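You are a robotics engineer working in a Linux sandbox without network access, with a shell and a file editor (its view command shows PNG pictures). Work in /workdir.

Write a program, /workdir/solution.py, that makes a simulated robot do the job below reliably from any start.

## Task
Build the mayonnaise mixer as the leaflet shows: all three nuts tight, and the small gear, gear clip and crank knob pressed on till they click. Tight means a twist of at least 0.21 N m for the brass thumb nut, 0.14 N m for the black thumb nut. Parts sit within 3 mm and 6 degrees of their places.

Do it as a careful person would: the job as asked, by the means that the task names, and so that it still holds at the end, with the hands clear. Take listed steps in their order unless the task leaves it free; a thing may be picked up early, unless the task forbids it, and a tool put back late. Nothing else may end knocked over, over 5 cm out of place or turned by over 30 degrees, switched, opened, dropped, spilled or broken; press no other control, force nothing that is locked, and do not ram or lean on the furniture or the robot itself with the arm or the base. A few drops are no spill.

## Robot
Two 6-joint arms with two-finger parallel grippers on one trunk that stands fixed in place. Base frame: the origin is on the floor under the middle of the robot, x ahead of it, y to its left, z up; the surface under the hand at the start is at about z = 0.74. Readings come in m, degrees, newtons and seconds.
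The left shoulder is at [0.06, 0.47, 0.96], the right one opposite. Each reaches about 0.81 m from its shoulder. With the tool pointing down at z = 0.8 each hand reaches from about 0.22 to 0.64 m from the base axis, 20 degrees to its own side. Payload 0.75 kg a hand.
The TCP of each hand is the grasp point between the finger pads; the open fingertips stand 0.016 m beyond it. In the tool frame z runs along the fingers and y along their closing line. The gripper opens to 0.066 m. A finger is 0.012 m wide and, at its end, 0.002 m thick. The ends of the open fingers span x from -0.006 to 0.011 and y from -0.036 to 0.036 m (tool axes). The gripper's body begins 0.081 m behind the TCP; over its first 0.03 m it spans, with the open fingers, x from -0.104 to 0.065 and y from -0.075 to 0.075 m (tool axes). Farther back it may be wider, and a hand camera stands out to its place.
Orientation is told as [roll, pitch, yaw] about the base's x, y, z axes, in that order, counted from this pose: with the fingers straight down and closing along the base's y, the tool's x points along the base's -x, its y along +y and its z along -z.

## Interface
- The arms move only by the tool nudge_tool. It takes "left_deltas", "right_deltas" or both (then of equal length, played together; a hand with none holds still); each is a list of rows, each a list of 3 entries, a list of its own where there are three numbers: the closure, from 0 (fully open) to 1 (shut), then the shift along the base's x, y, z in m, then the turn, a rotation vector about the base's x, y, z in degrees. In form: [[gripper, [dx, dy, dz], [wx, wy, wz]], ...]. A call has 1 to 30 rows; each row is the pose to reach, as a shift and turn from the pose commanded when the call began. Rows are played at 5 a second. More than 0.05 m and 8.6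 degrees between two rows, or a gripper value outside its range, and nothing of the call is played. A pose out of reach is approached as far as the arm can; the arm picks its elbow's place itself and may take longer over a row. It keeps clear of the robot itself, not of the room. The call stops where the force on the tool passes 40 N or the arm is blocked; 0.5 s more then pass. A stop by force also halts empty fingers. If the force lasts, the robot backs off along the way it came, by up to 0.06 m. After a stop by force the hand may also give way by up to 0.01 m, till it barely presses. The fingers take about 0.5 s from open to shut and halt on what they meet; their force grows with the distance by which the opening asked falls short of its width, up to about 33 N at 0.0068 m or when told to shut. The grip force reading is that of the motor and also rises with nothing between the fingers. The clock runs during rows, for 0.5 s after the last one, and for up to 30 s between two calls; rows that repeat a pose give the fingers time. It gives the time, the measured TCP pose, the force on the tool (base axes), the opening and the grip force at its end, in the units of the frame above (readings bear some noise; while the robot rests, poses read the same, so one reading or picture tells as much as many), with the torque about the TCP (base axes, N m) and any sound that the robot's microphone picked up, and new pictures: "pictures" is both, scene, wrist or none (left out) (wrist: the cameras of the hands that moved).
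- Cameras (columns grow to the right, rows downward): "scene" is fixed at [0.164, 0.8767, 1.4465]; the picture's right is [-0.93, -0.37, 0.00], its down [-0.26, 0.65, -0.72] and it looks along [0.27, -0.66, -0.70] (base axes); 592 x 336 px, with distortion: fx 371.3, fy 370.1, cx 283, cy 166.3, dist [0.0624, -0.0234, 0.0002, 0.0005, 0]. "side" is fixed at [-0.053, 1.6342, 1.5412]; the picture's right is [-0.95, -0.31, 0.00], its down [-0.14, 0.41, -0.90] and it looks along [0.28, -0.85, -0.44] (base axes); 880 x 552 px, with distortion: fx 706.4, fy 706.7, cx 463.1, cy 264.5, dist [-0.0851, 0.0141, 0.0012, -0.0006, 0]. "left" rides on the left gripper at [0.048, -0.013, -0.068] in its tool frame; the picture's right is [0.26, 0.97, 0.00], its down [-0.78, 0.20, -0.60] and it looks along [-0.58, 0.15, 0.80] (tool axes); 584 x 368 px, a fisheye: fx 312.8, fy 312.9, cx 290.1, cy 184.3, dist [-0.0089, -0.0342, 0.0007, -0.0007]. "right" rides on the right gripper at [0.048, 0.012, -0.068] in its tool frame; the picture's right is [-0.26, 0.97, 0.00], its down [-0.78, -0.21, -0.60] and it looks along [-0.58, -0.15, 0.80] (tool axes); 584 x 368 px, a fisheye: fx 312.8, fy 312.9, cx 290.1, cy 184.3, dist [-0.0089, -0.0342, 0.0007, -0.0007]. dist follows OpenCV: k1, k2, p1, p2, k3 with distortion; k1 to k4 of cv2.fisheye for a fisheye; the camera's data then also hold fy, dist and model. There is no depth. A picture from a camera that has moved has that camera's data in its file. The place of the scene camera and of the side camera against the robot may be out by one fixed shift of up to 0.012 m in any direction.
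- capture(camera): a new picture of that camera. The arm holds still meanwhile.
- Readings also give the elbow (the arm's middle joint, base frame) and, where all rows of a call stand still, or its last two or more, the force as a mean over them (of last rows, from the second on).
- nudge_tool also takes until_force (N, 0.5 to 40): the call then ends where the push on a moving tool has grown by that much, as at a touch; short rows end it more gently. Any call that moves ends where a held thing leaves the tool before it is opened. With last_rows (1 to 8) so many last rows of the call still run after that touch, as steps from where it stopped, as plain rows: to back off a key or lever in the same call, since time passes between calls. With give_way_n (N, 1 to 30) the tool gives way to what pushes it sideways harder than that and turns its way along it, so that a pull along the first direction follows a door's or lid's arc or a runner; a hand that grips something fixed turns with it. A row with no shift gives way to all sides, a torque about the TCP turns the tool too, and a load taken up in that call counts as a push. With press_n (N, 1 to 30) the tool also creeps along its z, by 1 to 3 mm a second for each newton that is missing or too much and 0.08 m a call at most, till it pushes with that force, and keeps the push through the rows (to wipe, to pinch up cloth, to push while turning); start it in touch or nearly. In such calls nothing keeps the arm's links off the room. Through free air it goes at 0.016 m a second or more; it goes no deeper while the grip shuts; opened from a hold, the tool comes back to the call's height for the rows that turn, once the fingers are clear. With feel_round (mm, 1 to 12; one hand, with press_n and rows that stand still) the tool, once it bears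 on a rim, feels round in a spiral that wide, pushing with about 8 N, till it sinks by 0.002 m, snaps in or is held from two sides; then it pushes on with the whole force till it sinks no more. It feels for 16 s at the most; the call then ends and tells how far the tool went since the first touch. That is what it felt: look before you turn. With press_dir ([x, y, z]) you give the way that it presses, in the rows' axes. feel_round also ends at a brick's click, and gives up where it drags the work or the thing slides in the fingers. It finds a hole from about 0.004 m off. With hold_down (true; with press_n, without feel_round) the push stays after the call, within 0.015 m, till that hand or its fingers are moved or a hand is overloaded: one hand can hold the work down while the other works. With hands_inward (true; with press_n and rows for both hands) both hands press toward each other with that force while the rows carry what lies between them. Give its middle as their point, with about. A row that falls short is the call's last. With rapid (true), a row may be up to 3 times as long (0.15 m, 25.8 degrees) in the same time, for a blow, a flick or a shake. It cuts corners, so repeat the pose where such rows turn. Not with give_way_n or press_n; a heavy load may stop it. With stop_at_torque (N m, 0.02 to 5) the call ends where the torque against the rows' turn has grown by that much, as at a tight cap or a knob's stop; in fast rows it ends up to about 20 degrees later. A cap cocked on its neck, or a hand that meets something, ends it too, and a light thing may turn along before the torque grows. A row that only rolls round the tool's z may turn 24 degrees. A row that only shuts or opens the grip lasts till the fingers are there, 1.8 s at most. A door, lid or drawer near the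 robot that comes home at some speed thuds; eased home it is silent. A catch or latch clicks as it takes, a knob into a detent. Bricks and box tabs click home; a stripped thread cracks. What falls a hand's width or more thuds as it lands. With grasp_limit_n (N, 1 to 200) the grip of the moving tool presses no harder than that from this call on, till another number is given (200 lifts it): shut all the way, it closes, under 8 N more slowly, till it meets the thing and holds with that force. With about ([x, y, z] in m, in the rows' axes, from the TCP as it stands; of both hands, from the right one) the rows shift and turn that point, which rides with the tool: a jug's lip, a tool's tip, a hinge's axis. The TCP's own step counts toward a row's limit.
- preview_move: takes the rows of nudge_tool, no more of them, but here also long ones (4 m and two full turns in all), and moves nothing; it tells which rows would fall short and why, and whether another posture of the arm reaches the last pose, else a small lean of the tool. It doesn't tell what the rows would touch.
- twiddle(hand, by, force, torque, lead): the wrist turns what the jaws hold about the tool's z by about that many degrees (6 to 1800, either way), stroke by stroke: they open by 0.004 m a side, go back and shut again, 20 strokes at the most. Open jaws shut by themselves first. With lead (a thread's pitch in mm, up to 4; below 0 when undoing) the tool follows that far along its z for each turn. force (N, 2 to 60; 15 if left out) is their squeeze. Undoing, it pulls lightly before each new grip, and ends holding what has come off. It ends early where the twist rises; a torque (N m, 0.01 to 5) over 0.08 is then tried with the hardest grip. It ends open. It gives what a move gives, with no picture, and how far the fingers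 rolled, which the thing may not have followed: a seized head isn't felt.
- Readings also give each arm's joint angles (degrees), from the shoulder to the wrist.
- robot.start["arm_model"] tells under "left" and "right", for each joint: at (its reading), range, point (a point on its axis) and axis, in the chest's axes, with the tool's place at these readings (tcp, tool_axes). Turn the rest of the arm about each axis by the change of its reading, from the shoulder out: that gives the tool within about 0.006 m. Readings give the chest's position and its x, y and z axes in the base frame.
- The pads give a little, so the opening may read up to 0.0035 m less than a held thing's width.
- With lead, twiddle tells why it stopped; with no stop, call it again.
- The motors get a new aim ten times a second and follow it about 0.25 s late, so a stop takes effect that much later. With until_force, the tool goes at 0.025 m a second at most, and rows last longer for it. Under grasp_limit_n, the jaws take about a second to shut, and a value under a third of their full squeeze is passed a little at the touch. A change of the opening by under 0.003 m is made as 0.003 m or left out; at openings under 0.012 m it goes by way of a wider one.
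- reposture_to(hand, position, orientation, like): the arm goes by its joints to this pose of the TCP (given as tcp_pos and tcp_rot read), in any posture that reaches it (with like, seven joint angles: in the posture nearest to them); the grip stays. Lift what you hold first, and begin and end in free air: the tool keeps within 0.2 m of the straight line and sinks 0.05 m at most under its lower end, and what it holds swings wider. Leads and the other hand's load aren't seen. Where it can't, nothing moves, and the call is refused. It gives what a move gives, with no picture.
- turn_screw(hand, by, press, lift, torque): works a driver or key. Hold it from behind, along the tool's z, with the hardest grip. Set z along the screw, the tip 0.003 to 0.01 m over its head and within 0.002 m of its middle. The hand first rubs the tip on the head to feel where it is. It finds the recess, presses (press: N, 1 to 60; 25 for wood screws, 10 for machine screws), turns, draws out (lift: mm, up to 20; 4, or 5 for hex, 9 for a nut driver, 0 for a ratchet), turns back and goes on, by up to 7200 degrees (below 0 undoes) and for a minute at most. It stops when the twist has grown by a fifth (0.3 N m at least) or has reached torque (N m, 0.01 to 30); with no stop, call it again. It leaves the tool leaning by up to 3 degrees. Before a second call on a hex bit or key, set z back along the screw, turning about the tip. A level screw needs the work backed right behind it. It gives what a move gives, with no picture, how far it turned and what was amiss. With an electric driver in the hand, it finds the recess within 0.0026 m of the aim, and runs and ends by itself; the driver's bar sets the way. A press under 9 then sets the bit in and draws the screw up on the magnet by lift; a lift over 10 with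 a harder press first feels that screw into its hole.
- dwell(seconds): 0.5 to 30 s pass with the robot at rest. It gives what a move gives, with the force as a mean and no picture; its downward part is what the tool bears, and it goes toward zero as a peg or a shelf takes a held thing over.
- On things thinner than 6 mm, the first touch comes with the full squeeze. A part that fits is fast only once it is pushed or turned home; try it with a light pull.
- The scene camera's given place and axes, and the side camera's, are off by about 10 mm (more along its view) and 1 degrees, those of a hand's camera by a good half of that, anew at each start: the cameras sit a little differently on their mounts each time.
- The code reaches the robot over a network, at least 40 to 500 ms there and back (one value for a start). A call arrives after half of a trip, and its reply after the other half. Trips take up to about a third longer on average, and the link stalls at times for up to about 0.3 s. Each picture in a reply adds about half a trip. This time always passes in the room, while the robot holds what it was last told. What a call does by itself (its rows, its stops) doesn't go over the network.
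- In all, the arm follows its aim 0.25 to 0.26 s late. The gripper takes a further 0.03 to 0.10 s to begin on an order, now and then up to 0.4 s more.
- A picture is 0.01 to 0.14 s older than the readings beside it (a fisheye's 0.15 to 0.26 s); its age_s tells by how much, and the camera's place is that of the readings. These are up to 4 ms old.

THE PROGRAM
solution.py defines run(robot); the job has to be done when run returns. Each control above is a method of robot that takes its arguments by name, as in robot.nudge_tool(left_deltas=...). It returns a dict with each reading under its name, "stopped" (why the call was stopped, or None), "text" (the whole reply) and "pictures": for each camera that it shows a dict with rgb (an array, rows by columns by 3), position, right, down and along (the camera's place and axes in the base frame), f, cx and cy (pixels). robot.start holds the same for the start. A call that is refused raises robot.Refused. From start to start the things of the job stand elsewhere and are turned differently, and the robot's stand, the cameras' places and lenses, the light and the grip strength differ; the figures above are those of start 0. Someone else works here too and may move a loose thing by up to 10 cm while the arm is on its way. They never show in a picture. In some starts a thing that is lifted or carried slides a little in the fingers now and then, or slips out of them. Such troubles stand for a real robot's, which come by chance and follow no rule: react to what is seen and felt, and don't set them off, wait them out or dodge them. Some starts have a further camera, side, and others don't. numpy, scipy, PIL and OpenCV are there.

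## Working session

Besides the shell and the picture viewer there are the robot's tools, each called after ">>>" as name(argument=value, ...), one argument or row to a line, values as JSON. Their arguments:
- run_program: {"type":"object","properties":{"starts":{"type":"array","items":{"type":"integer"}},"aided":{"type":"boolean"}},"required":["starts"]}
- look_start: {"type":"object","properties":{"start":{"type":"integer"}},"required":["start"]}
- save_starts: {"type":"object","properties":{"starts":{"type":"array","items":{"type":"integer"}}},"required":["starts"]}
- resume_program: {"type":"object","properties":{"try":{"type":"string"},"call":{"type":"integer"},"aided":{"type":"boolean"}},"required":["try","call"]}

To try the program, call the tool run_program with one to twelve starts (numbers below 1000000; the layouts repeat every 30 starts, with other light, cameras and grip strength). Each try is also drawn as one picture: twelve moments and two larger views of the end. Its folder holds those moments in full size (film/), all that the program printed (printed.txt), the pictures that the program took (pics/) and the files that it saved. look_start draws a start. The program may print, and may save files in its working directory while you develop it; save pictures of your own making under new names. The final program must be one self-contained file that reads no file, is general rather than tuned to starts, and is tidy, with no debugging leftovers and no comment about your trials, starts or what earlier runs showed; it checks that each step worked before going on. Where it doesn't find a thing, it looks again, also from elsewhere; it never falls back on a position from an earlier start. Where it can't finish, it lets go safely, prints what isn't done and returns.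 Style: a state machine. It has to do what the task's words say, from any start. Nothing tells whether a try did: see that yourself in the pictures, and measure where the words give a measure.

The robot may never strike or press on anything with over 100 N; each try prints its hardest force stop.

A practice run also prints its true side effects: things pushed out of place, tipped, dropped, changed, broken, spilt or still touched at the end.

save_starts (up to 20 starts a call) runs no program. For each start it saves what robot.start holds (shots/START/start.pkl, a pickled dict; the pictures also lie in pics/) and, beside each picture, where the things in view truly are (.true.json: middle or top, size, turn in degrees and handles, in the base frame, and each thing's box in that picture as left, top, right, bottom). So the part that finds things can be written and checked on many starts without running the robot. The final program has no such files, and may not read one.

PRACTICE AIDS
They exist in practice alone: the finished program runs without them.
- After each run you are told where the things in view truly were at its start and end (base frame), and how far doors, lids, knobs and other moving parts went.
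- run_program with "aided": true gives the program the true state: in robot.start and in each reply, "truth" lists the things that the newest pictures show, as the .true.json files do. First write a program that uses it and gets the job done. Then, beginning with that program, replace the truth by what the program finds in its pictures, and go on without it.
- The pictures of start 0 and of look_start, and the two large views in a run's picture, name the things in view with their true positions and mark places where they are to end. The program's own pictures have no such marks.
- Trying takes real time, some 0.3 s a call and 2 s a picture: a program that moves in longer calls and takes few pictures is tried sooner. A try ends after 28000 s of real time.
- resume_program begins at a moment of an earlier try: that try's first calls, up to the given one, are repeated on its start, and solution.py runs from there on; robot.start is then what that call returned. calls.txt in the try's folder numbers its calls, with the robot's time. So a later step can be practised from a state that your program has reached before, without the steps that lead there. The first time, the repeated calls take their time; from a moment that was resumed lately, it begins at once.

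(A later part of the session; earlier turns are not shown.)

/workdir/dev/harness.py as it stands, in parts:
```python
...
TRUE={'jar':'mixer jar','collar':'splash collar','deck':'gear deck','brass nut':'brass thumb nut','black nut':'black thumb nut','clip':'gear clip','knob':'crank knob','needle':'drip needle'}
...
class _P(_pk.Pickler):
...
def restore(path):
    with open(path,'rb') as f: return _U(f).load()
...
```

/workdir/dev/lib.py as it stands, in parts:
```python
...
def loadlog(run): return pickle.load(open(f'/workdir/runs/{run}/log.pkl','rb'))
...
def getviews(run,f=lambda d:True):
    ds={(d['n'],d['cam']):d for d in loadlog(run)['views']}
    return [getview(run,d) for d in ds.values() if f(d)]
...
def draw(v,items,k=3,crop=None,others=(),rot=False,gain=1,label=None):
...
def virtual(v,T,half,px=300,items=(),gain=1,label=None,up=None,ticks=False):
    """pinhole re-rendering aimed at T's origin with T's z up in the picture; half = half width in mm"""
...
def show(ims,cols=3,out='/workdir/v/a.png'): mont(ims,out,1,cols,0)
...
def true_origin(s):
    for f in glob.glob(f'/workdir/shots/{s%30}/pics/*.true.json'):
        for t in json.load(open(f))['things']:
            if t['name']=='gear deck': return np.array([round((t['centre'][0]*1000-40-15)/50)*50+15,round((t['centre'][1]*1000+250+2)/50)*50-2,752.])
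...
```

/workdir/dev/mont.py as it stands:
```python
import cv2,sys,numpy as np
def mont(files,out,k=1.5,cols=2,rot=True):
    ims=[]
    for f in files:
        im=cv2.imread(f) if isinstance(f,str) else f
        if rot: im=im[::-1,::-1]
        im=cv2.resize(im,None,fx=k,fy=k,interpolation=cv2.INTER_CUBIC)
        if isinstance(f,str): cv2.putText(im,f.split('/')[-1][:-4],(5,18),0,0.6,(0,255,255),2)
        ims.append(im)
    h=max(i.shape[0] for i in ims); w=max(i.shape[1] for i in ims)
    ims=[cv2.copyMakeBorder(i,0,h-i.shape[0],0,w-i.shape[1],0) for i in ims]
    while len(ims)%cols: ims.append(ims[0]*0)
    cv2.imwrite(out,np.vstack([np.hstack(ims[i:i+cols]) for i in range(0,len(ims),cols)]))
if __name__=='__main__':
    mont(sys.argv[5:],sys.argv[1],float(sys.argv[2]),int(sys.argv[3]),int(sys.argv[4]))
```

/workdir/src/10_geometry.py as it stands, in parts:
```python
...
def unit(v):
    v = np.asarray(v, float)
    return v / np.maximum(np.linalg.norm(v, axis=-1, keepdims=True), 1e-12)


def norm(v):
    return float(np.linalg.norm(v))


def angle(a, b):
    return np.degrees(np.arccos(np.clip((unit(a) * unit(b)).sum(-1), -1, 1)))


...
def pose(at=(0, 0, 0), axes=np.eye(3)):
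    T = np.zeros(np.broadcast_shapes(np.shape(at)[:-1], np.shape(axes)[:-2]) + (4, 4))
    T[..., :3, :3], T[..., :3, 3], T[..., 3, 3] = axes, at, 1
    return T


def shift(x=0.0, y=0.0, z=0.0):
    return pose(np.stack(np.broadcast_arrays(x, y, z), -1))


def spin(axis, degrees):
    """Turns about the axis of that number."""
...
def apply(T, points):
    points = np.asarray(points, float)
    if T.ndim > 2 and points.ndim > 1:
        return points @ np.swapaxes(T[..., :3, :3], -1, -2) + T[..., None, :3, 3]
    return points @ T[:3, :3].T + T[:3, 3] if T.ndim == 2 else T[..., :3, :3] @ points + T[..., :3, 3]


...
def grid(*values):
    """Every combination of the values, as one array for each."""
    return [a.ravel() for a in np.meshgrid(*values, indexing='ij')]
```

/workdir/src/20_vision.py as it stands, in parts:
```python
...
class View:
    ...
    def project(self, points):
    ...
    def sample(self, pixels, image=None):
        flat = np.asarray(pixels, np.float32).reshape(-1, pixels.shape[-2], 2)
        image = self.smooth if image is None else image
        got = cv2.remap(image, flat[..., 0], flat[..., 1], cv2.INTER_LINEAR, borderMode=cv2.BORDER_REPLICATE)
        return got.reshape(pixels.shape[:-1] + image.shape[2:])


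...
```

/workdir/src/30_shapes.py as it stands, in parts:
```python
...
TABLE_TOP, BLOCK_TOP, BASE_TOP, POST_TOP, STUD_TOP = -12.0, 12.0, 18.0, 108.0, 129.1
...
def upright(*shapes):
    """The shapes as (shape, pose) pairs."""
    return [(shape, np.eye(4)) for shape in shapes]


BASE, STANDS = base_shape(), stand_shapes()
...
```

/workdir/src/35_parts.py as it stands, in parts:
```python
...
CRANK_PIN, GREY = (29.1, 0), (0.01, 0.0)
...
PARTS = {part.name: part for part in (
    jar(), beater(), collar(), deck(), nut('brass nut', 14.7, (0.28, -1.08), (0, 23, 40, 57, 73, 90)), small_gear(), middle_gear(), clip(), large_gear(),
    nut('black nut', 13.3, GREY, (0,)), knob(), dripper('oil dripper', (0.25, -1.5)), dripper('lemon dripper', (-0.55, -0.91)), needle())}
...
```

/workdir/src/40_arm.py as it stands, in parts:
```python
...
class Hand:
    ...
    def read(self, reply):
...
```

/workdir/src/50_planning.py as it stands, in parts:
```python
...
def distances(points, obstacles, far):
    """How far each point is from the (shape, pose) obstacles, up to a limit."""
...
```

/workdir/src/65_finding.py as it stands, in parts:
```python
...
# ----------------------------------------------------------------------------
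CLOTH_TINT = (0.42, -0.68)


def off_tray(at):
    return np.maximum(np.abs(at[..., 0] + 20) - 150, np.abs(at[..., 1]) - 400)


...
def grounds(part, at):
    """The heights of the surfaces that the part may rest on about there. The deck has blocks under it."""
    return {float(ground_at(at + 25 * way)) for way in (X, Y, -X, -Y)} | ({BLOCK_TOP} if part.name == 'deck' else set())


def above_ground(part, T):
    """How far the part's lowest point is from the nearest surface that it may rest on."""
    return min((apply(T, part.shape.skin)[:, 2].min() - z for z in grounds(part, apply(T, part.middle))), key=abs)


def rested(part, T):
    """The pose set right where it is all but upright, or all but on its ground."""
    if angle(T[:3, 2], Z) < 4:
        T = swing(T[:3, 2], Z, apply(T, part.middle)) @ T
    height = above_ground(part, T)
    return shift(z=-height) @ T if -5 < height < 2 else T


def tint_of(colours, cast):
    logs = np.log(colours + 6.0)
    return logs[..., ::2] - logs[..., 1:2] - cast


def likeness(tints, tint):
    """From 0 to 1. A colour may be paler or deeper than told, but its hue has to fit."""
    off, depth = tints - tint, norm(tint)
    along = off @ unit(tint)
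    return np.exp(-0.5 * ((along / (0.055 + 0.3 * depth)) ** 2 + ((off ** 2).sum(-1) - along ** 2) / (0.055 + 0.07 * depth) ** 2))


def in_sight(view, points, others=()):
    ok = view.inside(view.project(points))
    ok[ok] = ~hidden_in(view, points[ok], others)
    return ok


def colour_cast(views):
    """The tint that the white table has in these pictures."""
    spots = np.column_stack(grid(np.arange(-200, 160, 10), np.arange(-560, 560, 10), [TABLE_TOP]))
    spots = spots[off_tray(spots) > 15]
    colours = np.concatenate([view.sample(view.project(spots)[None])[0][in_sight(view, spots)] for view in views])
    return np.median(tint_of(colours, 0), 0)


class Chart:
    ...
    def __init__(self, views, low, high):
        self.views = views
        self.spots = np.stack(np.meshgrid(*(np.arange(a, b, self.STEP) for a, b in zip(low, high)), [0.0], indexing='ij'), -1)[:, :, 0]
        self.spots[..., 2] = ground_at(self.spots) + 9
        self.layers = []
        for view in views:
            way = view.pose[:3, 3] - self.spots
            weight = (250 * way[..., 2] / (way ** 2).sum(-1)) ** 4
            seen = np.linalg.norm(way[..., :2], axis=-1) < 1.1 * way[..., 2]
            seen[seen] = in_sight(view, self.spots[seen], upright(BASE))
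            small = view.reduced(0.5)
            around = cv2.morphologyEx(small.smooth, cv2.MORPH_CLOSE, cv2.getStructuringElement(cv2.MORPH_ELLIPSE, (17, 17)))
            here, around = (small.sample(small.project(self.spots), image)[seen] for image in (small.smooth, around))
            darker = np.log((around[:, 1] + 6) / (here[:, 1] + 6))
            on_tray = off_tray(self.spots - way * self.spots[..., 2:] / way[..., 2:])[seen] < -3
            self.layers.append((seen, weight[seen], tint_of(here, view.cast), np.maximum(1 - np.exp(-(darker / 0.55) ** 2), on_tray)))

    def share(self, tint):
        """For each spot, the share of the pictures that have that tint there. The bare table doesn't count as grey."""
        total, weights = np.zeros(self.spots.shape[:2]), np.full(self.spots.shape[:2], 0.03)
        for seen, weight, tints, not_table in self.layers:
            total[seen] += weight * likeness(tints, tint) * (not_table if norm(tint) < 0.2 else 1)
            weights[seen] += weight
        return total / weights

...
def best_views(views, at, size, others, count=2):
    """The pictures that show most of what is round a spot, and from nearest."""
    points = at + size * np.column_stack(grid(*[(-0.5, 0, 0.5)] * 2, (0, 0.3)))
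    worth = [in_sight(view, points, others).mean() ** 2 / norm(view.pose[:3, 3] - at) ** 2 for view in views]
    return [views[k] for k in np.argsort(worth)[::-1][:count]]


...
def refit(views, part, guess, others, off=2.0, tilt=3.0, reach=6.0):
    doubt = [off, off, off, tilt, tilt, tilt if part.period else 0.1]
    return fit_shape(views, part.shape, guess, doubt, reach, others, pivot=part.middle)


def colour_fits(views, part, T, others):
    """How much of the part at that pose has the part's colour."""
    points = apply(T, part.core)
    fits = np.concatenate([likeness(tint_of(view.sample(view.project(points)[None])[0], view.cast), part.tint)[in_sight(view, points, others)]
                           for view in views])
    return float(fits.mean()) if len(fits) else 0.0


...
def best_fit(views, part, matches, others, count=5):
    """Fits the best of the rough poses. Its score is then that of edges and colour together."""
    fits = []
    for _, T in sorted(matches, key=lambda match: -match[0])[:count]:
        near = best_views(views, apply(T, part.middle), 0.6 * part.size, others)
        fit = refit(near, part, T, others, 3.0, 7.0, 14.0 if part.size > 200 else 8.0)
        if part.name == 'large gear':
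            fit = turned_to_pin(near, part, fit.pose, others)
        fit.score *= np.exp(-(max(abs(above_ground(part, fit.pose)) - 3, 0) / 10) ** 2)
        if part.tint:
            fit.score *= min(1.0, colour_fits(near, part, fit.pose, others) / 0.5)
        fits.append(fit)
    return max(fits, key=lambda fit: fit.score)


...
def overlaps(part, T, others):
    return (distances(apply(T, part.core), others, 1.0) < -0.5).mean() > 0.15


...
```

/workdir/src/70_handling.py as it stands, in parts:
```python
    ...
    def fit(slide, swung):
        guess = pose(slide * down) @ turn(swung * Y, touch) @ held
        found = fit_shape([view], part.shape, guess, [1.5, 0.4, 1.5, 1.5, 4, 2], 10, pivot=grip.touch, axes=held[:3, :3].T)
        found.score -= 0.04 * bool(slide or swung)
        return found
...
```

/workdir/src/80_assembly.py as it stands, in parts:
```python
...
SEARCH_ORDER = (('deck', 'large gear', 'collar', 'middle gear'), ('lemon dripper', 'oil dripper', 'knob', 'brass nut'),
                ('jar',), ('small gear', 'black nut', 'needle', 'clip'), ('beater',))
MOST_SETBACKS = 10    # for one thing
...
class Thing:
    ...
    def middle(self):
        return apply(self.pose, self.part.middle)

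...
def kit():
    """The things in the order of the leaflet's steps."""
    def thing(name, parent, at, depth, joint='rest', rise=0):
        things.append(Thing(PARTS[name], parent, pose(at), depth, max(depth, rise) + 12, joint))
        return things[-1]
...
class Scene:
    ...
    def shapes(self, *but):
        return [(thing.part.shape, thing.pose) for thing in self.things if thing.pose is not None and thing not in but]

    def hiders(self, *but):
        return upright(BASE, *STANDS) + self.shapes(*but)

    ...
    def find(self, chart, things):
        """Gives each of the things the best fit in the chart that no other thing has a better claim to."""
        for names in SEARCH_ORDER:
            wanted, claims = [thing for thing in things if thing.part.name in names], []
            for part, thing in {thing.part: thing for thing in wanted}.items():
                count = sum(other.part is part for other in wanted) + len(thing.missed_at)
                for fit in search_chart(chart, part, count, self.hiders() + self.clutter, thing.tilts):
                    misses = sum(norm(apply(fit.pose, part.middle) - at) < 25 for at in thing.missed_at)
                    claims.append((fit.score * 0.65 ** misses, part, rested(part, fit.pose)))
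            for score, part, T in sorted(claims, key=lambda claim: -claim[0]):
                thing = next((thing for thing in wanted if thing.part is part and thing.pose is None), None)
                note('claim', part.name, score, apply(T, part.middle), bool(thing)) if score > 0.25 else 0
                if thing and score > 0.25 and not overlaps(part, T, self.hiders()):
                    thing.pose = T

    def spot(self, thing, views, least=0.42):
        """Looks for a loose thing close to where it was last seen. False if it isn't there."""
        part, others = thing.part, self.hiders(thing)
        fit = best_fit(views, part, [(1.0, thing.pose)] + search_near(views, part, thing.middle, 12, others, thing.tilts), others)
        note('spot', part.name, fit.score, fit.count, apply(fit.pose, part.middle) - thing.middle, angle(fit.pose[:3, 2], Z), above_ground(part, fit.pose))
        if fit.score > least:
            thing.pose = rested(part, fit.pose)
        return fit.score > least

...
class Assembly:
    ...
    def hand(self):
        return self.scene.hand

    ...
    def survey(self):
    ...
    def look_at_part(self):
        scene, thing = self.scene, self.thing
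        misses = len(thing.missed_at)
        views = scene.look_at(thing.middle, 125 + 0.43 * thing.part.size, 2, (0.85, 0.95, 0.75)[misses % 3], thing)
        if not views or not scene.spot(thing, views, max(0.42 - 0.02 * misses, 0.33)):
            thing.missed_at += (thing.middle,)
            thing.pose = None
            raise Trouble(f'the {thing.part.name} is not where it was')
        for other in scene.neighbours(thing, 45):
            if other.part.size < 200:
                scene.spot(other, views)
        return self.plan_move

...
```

View /workdir/v/a.png

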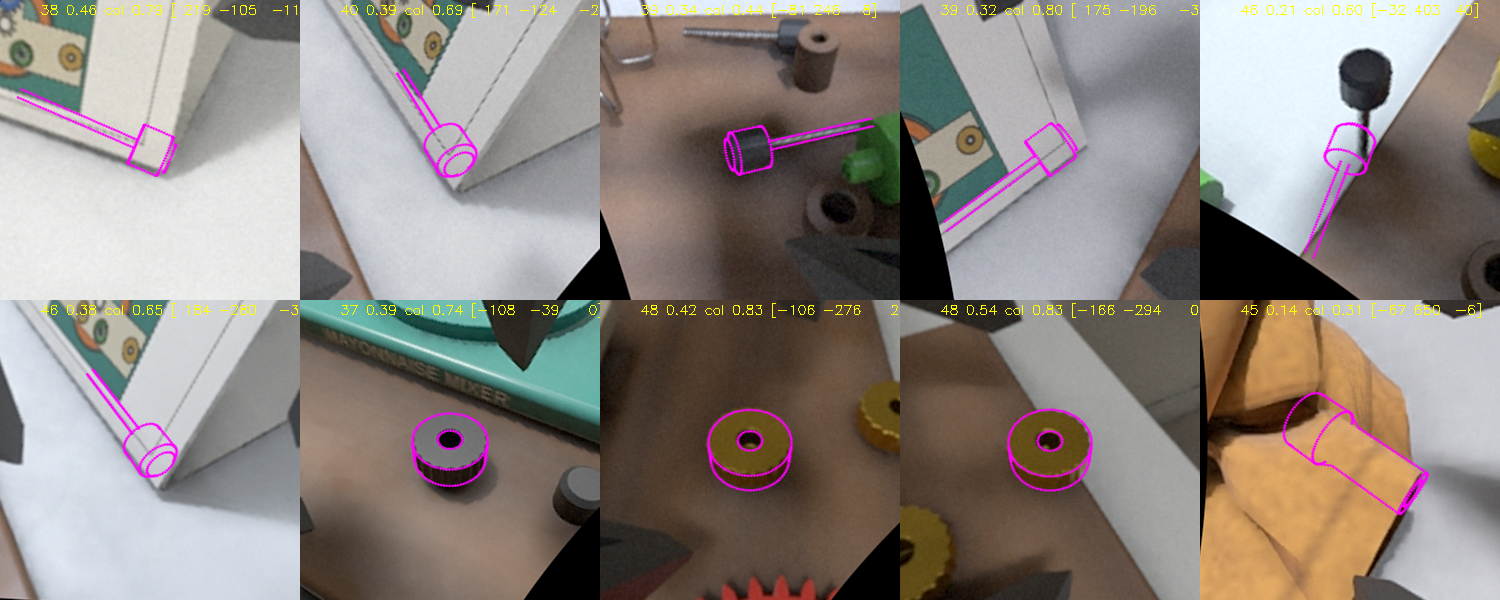

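```bash
cd /workdir && export OMP_NUM_THREADS=1 OPENBLAS_NUM_THREADS=1 && cat > dev/t.py <<'E'
exec(open('/workdir/dev/lib.py').read())
run='020_start46'
job,_=restore(sorted(glob.glob(f'runs/{run}/ck/*.pkl'),key=lambda f:int(os.path.basename(f)[:-4]))[0]); th=job.scene.things[14]
print(th.pose,th.middle)
vs=getviews(run,lambda d:isinstance(d['tag'],tuple) and d['tag'][0]==14 and len(d['tag'])==3); P=th.part
T=shift(-33,404,-12); print(refit(vs,P,T,[],3,7,8).score,refit(vs,P,T,[],3,7,8).pose)
show([draw(v,[(P.shape,th.pose),(P.shape,T)],1.3) for v in vs],2)
E
python3 dev/t.py
```

```text
[[  1.     0.     0.   -32.68]
 [ -0.     1.    -0.   403.91]
 [ -0.     0.     1.   -12.  ]
 [  0.     0.     0.     1.  ]] [-32.68 403.91  40.26]
0.7362810791882116 [[  1.    -0.     0.   -32.41]
 [ -0.     1.     0.01 403.46]
 [ -0.    -0.01   1.   -13.72]
 [  0.     0.     0.     1.  ]]
```

```bash
cd /workdir && export OMP_NUM_THREADS=1 OPENBLAS_NUM_THREADS=1 && cat > dev/t.py <<'E'
exec(open('/workdir/dev/lib.py').read())
run='020_start46'
job,_=restore(sorted(glob.glob(f'runs/{run}/ck/*.pkl'),key=lambda f:int(os.path.basename(f)[:-4]))[0]); th=job.scene.things[14]
vs=getviews(run,lambda d:isinstance(d['tag'],tuple) and d['tag'][0]==14 and len(d['tag'])==3); P=th.part; others=job.scene.hiders(th)
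f=refit(vs,P,th.pose,others,3,7,8); print(f.score,f.count,above_ground(P,f.pose),colour_fits(vs,P,f.pose,others))
for v in vs:
    c=v.sample(v.project(apply(f.pose,P.core))[None])[0]; print(np.median(c,0),np.median(tint_of(c,v.cast),0),v.cast)
E
python3 dev/t.py; grep -E "spot needle" runs/020_start46/log.txt
```

```text
0.7374422212224908 408 -1.7475158548305068 0.09083857627225726
[23.76 24.64 28.57] [0.02 0.11] [-0.06  0.  ]
[34.16 39.8  46.46] [-0.07  0.14] [-0.06  0.  ]
[46 193s cpu48] spot needle 0.21 373 [  9.84  -4.53 -43.95] 95.41 -0.01
[62 258s cpu52] spot needle 0.38 420 [-0.32  3.31  2.46] 86.35 3.32
```

```bash
cd /workdir && export OMP_NUM_THREADS=1 OPENBLAS_NUM_THREADS=1 && cat > dev/t.py <<'E'
exec(open('/workdir/dev/lib.py').read())
S={}; tray=[]
for run in sorted(os.path.basename(r) for r in glob.glob('runs/019*')+glob.glob('runs/020*')):
    job,_=restore(sorted(glob.glob(f'runs/{run}/ck/*.pkl'),key=lambda f:int(os.path.basename(f)[:-4]))[-1])
    allv=getviews(run,lambda d:isinstance(d['tag'],tuple) and len(d['tag'])==3)
    for k,th in enumerate(job.scene.things):
        P=th.part; vs=[v for v in allv if v.d['tag'][0]==k]
        if not vs or th.middle[0]>165 and P.name=='needle' or refit(vs,P,th.pose,[],2,3).score<0.38: continue
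        for v in vs:
            c=v.sample(v.project(apply(th.pose,P.core))[None])[0]; S.setdefault(P.name,[]).append([*np.median(tint_of(c,v.cast),0),colour_fits([v],P,th.pose,[])])
            if P.name=='clip': tray.append(np.median(tint_of(v.sample(v.project(np.column_stack(grid(np.arange(-160,-90,5),np.arange(-120,40,5),[0])))[None])[0],v.cast),0))
for n,a in S.items(): print(n.ljust(14),PARTS[n].tint,*np.percentile(a,[0,10,50,90,100],axis=0).T)
print('tray',*np.percentile(tray,[0,10,50,90,100],axis=0).T)
E
python3 dev/t.py
```

```text
collar         (0.48, -0.53) [0.29 0.31 0.44 0.53 0.57] [-0.96 -0.81 -0.6  -0.46 -0.43] [0.16 0.27 0.5  0.61 0.68]
brass nut      (0.28, -1.08) [-0.03  0.22  0.29  0.31  0.35] [-1.24 -1.22 -1.11 -0.88 -0.01] [0.07 0.7  0.84 0.88 0.9 ]
small gear     (0.01, 0.0) [0.01 0.01 0.02 0.03 0.05] [-0.05 -0.04 -0.03 -0.02 -0.01] [0.6  0.63 0.79 0.89 0.92]
middle gear    (-0.45, 0.48) [-0.67 -0.61 -0.5  -0.22 -0.11] [0.26 0.37 0.54 0.58 0.6 ] [0.17 0.37 0.7  0.8  0.86]
clip           (0.01, 0.0) [-0.01  0.    0.01  0.05  0.18] [-0.23 -0.02  0.01  0.03  0.07] [0.07 0.54 0.64 0.8  0.84]
large gear     (1.2, -0.13) [0.44 0.75 1.35 1.47 1.5 ] [-0.19 -0.18 -0.14 -0.02  0.  ] [0.2  0.47 0.77 0.84 0.88]
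black nut      (0.01, 0.0) [-0.01 -0.01  0.    0.03  0.05] [-0.03 -0.01  0.01  0.03  0.07] [0.4  0.55 0.77 0.85 0.91]
knob           (0.25, -0.39) [0.23 0.23 0.25 0.31 0.33] [-0.49 -0.44 -0.39 -0.34 -0.29] [0.72 0.73 0.87 0.93 0.97]
oil dripper    (0.25, -1.5) [0.14 0.21 0.25 0.29 0.33] [-2.33 -2.1  -1.6  -1.04 -0.76] [0.29 0.39 0.53 0.69 0.77]
lemon dripper  (-0.55, -0.91) [-0.65 -0.62 -0.56 -0.49 -0.43] [-1.08 -1.05 -0.94 -0.7  -0.68] [0.32 0.36 0.55 0.75 0.83]
needle         (0.01, 0.0) [-0.08 -0.01  0.    0.02  0.04] [-0.02 -0.    0.02  0.05  0.15] [0.02 0.45 0.72 0.87 0.9 ]
tray [0.17 0.18 0.22 0.28 0.33] [-0.27 -0.22 -0.13 -0.1  -0.05]
```

```bash
cd /workdir && export OMP_NUM_THREADS=1 OPENBLAS_NUM_THREADS=1 && cat > dev/sub.py <<'E'
def sub(f,a,b,cnt=1):
    f='/workdir/src/'+[n for n in __import__('os').listdir('/workdir/src') if n.startswith(f)][0] if len(f)==2 else f
    s=open(f).read(); assert a in s,(f,a); open(f,'w').write(s.replace(a,b,cnt))
E
python3 - <<'E'
exec(open('/workdir/dev/sub.py').read())
sub('65','''CLOTH_TINT = (0.42, -0.68)
''','''CLOTH_TINT, TRAY_TINT = (0.42, -0.68), (0.22, -0.13)
''')
sub('65','''but its hue has to fit."""
    off, depth = tints - tint, norm(tint)
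''','''but its hue has to fit. Grey may be bluish."""
    off, depth = tints - tint, norm(tint)
    if tint == GREY:
        off = off - 0.7 * np.minimum(off @ unit(TRAY_TINT), 0)[..., None] * unit(TRAY_TINT)
''')
sub('65',"colour_fits(near, part, fit.pose, others) / 0.5)","colour_fits(near, part, fit.pose, others) / 0.4)")
sub('65',"(not_table if norm(tint) < 0.2 else 1)","(not_table if tint == GREY else 1)")
sub('80','''                    misses = sum(norm(apply(fit.pose, part.middle) - at) < 25 for at in thing.missed_at)
                    claims.append((fit.score * 0.65 ** misses, part, rested(part, fit.pose)))''','''                    doubts = sum(norm(apply(fit.pose, part.middle) - at) < 25 for at in thing.missed_at)
                    doubts += 2 * (distances(apply(fit.pose, part.shape.skin), self.clutter, 5).min() < 4)
                    claims.append((fit.score * 0.7 ** doubts, part, rested(part, fit.pose)))''')
sub('80','''                note('claim', part.name, score, apply(T, part.middle), bool(thing)) if score > 0.25 else 0
                if thing and score > 0.25 and not overlaps(part, T, self.hiders()):
''','''                if score > 0.2 and not overlaps(part, T, upright(BASE) + self.shapes()):
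                    note('claim', part.name, score, apply(T, part.middle), bool(thing))
                if thing and score > 0.2 and not overlaps(part, T, upright(BASE) + self.shapes()):
''')
sub('80',"def spot(self, thing, views, least=0.42):","def spot(self, thing, views, least=0.33):")
sub('80',"max(0.42 - 0.02 * misses, 0.33))","max(0.33 - 0.02 * misses, 0.26))")
E
cat > dev/find_test.py <<'E'
"""find_test.py runs... : the survey's finding, offline, against the truth; saves runs/X/job.pkl"""
exec(open('/workdir/dev/lib.py').read())
claims=[]
def note(*a):
    if a[0]=='claim': claims.append(a)
for run in sys.argv[1:]:
    st=int(run.split('start')[1]); O=true_origin(st); log=loadlog(run); claims.clear(); t0=time.time()
    job,_=restore(sorted(glob.glob(f'runs/{run}/ck/*.pkl'),key=lambda f:int(os.path.basename(f)[:-4]))[0]); scene=job.scene
    vs=getviews(run,lambda d:d['tag']=='survey' or isinstance(d['tag'],tuple) and d['tag'][0]=='survey')
    for v in vs: v.hand=[h for h in scene.hands if h.name==v.d['cam']][0]; v.cast=v.hand.cast
    scene.things=kit(); scene.look_over=lambda *a: vs; job.survey(); del scene.look_over; out=[]
    for th in scene.things:
        if th.pose is None: out.append('MISSING '+th.part.name); continue
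        c=apply(th.pose,(0,0,th.part.shape.skin[:,2].max()/2)); ts=[t for cl in log['calls'] for t in cl['rep'].get('truth',[]) if t['name']==TRUE.get(th.part.name,th.part.name)]
        t=min(ts,key=lambda t:norm(np.array(t['centre'])*1000-O-c)); d=norm(np.array(t['centre'])*1000-O-c); a=angle(th.pose[:3,2],Z)
        if th.part.name!='deck' and (d>7 or abs(a-t['tilt'])>12): out.append(f"{th.part.name} off {d:.0f} tilt {a:.0f}/{t['tilt']}")
    job.step=scene.things[0]
    with open(f'runs/{run}/job.pkl','wb') as f: _P(f).dump(job)
    print(st,f'{time.time()-t0:.0f}s','weak:',*[f'{c[1]} {c[2]:.2f}' for c in claims if c[4] and c[2]<0.4],'| false:',*[f'{c[1]} {c[2]:.2f}{c[3][:2].astype(int)}' for c in claims if not c[4] and c[2]>0.3],'|',*out,flush=True)
E
(python3 dev/find_test.py 019_start36 019_start37 020_start3{8,9} 020_start4{0,1,2} > /tmp/a.txt 2>&1 & python3 dev/find_test.py 020_start4{3,4,5,6,7,8} > /tmp/b.txt 2>&1; wait); cat /tmp/a.txt /tmp/b.txt
```

```text
36 34s weak: | false: needle 0.41[-159  220] clip 0.41[-164  221] needle 0.35[-161  195] black nut 0.33[-184  256] |
37 33s weak: black nut 0.34 | false: needle 0.44[ 170 -205] needle 0.44[-171  160] clip 0.35[-182  164] | brass nut off 11 tilt 21/0 black nut off 10 tilt 7/0
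38 30s weak: needle 0.35 | false: clip 0.54[-32 511] needle 0.33[-31 512] clip 0.30[172 380] | needle off 561 tilt 99/83
39 39s weak: | false: needle 0.43[-128  175] needle 0.35[-165  180] small gear 0.33[-159  178] black nut 0.33[-108 -408] clip 0.31[ -55 -412] |
40 34s weak: | false: small gear 0.37[-131  433] clip 0.37[-164  176] black nut 0.37[-178  227] needle 0.35[-140  190] clip 0.33[-177  210] black nut 0.33[-163  180] needle 0.33[-170  205] needle 0.31[ 171 -124] | brass nut off 8 tilt 6/0
41 35s weak: | false: needle 0.50[ 134 -266] black nut 0.37[ 149 -280] black nut 0.35[ -94 -423] needle 0.32[ 206 -256] black nut 0.31[ 211 -255] |
42 32s weak: | false: needle 0.38[ 188 -147] needle 0.32[-128  210] | brass nut off 11 tilt 10/0
43 38s weak: | false: needle 0.42[-86 157] |
44 36s weak: | false: needle 0.37[187 -79] needle 0.34[127 137] |
45 35s weak: | false: knob 0.37[-67 650] | knob off 11 tilt 0/0
46 36s weak: needle 0.38 | false: clip 0.61[  38 -415] small gear 0.36[-34 408] | knob off 11 tilt 0/0 lemon dripper off 7 tilt 90/90 needle off 630 tilt 103/83
47 35s weak: | false: small gear 0.34[ 244 -188] |
48 29s weak: | false: needle 0.37[-131  127] | brass nut off 11 tilt 15/0
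```

```bash
cd /workdir && export OMP_NUM_THREADS=1 OPENBLAS_NUM_THREADS=1 && python3 - <<'E'
exec(open('/workdir/dev/sub.py').read())
sub('65','''    """How far the part's lowest point is from the nearest surface that it may rest on."""
    return min((apply(T, part.shape.skin)[:, 2].min() - z for z in grounds(part, apply(T, part.middle))), key=abs)''','''    """How far the part is above what is under it."""
    skin = apply(T, part.shape.skin)
    height = (skin[:, 2] - np.where(off_tray(skin) > -3, TABLE_TOP, 0.0)).min()
    return min(height, height - BLOCK_TOP * (part.name == 'deck'), key=abs)''')
sub('65','''def colour_cast(views):''','''def stands_out(colours, white):
    """From 0 to 1: how much darker the colours are than the white round them."""
    return 1 - np.exp(-(np.maximum(np.log((white[..., 1] + 6) / (colours[..., 1] + 6)), 0) / 0.55) ** 2)


def colour_cast(views):''')
sub('65','''            darker = np.log((around[:, 1] + 6) / (here[:, 1] + 6))
''','')
sub('65',"np.maximum(1 - np.exp(-(darker / 0.55) ** 2), on_tray)","np.maximum(stands_out(here, around), on_tray)")
sub('65','''    """How much of the part at that pose has the part's colour."""
    points = apply(T, part.core)
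    fits = np.concatenate([likeness(tint_of(view.sample(view.project(points)[None])[0], view.cast), part.tint)[in_sight(view, points, others)]
                           for view in views])
    return float(fits.mean()) if len(fits) else 0.0''','''    """How much of the part at that pose has the part's colour. On the white table a grey part has to stand out."""
    points, middle, fits = apply(T, part.core), apply(T, part.middle), []
    for view in views:
        colours, around = (view.sample(view.project(p)[None])[0] for p in (points, middle + 22 * spin(2, np.arange(0, 360, 20))[:, :3, 0]))
        like = likeness(tint_of(colours, view.cast), part.tint)
        if part.tint == GREY and off_tray(middle) > 5:
            like *= stands_out(colours, np.percentile(around, 70, axis=0))
        fits += list(like[in_sight(view, points, others)])
    return float(np.mean(fits)) if fits else 0.0''')
sub('80','''                    doubts += 2 * (distances(apply(fit.pose, part.shape.skin), self.clutter, 5).min() < 4)
''','''                    doubts += distances(apply(fit.pose, part.core), self.clutter, 5).min() < 3
''')
sub('80',"""('jar',), ('small gear', 'black nut', 'needle', 'clip'), ('beater',))""","""('jar',), ('beater',), ('small gear', 'black nut', 'needle', 'clip'))""")
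E
sed -i 's/if c\[4\] and c\[2\]<0.4\]/if c[4] and c[2]<0.47]/' dev/find_test.py
(python3 dev/find_test.py 019_start36 019_start37 020_start3{8,9} 020_start4{0,1,2} > /tmp/a.txt 2>&1 & python3 dev/find_test.py 020_start4{3,4,5,6,7,8} > /tmp/b.txt 2>&1; wait); cat /tmp/a.txt /tmp/b.txt
```

```text
36 37s weak: small gear 0.30 | false: needle 0.46[-162  216] clip 0.38[-170  276] |
37 36s weak: brass nut 0.40 black nut 0.34 | false: | brass nut off 13 tilt 21/0 black nut off 10 tilt 7/0
38 31s weak: | false: | MISSING small gear
39 39s weak: | false: clip 0.30[ -55 -412] |
40 34s weak: small gear 0.31 | false: needle 0.43[-173  177] | small gear off 760 tilt 50/0
41 37s weak: | false: needle 0.50[ 134 -266] needle 0.45[ 206 -256] black nut 0.44[ 211 -255] |
42 34s weak: | false: |
43 39s weak: | false: clip 0.34[-27 424] |
44 38s weak: small gear 0.23 | false: needle 0.35[ 163 -278] needle 0.34[127 137] black nut 0.31[193 -82] |
45 35s weak: | false: knob 0.43[-127   66] clip 0.40[ 191 -255] black nut 0.31[ 196 -258] | knob off 589 tilt 90/0
46 36s weak: small gear 0.20 | false: | small gear off 705 tilt 23/35 knob off 11 tilt 0/0 lemon dripper off 7 tilt 90/90 MISSING needle
47 34s weak: | false: needle 0.36[ 248 -166] |
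48 31s weak: | false: | brass nut off 6 tilt 15/0
```

```bash
cd /workdir && export OMP_NUM_THREADS=1 OPENBLAS_NUM_THREADS=1 && python3 - <<'E'
exec(open('/workdir/dev/sub.py').read())
sub('65',"if part.tint == GREY and off_tray(middle) > 5:","if part.name in DARK_PARTS and off_tray(middle) > 5:")
sub('65',"On the white table a grey part has to stand out.","On the white table a dark part has to stand out.")
sub('65','''(0.22, -0.13)
''','''(0.22, -0.13)
DARK_PARTS = ('needle', 'clip', 'black nut')
''')
E
cat > dev/t.py <<'E'
exec(open('/workdir/dev/lib.py').read())
ims=[]
for run,k in (('020_start45',11),('020_start46',11),('019_start37',4),('019_start37',5),('019_start37',10)):
    job=restore(f'runs/{run}/job.pkl'); th=job.scene.things[k]
    vs=getviews(run,lambda d:d['tag']=='survey'); print(th.middle)
    for v in best_views(vs,th.middle,30,[]): ims.append(virtual(v,pose(th.middle),150 if run[-1]=='5' else 45,300,[(th.part.shape,th.pose)],gain=1.4,label=run,up=unit([1,0,1.])))
    if run[-1]=='5': print(job.scene.clutter[1][0].skin[:18,:2].astype(int).tolist())
show(ims[::2]+ims[1::2],5)
E
python3 dev/t.py
```

```text
[-67.63 650.22  -6.37]
[[102, 570], [100, 627], [90, 643], [31, 712], [31, 712], [-65, 712], [-65, 712], [-65, 712], [-80, 691], [-82, 639], [-82, 634], [-35, 551], [-27, 544], [-8, 537], [74, 527], [74, 527], [76, 529], [102, 570]]
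[-126.37   68.94   21.7 ]
[-173.42  -84.63   -2.45]
[-148.98 -411.48    0.  ]
[-108.55  -39.13   -0.88]
```

```bash
cd /workdir && wc -l src/* dev/*.py && ls runs
```

```text
   107 src/10_geometry.py
   324 src/20_vision.py
    79 src/30_shapes.py
   152 src/35_parts.py
   223 src/40_arm.py
   160 src/50_planning.py
    97 src/60_calibration.py
   247 src/65_finding.py
   144 src/70_handling.py
   530 src/80_assembly.py
    49 dev/aid.py
    24 dev/an_lag.py
    50 dev/an_lag2.py
    68 dev/base0.py
    22 dev/build.py
    56 dev/cal_base.py
    18 dev/cal_base2.py
     9 dev/cal_base3.py
    12 dev/cal_base4.py
    29 dev/cal_base5.py
    34 dev/cal_base6.py
    44 dev/cal_finger.py
    86 dev/cal_parts.py
    17 dev/closeups.py
    15 dev/data_sum.py
    19 dev/find_test.py
    75 dev/harness.py
    22 dev/label.py
   124 dev/lib.py
     5 dev/m1.py
    18 dev/m2.py
    39 dev/m_close.py
    10 dev/m_data.py
    23 dev/m_stair.py
    15 dev/mont.py
    15 dev/moved.py
    56 dev/old_arm.py
    20 dev/plan_test.py
     3 dev/sub.py
     8 dev/t.py
  3048 total
003_start0
004_start0
005_start0
005_start1
005_start6
006_start0
006_start6
007_start0
008_start0
008_start16
008_start22
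008_start3
009_start20
009_start28
009_start3
010_start3
011_start3
012_start20
013_start20
014_start20
015_start20
016_start20
017_start0
017_start16
017_start28
018_start30
018_start31
018_start32
018_start33
018_start34
018_start35
019_start36
019_start37
020_start38
020_start39
020_start40
020_start41
020_start42
020_start43
020_start44
020_start45
020_start46
020_start47
020_start48
```

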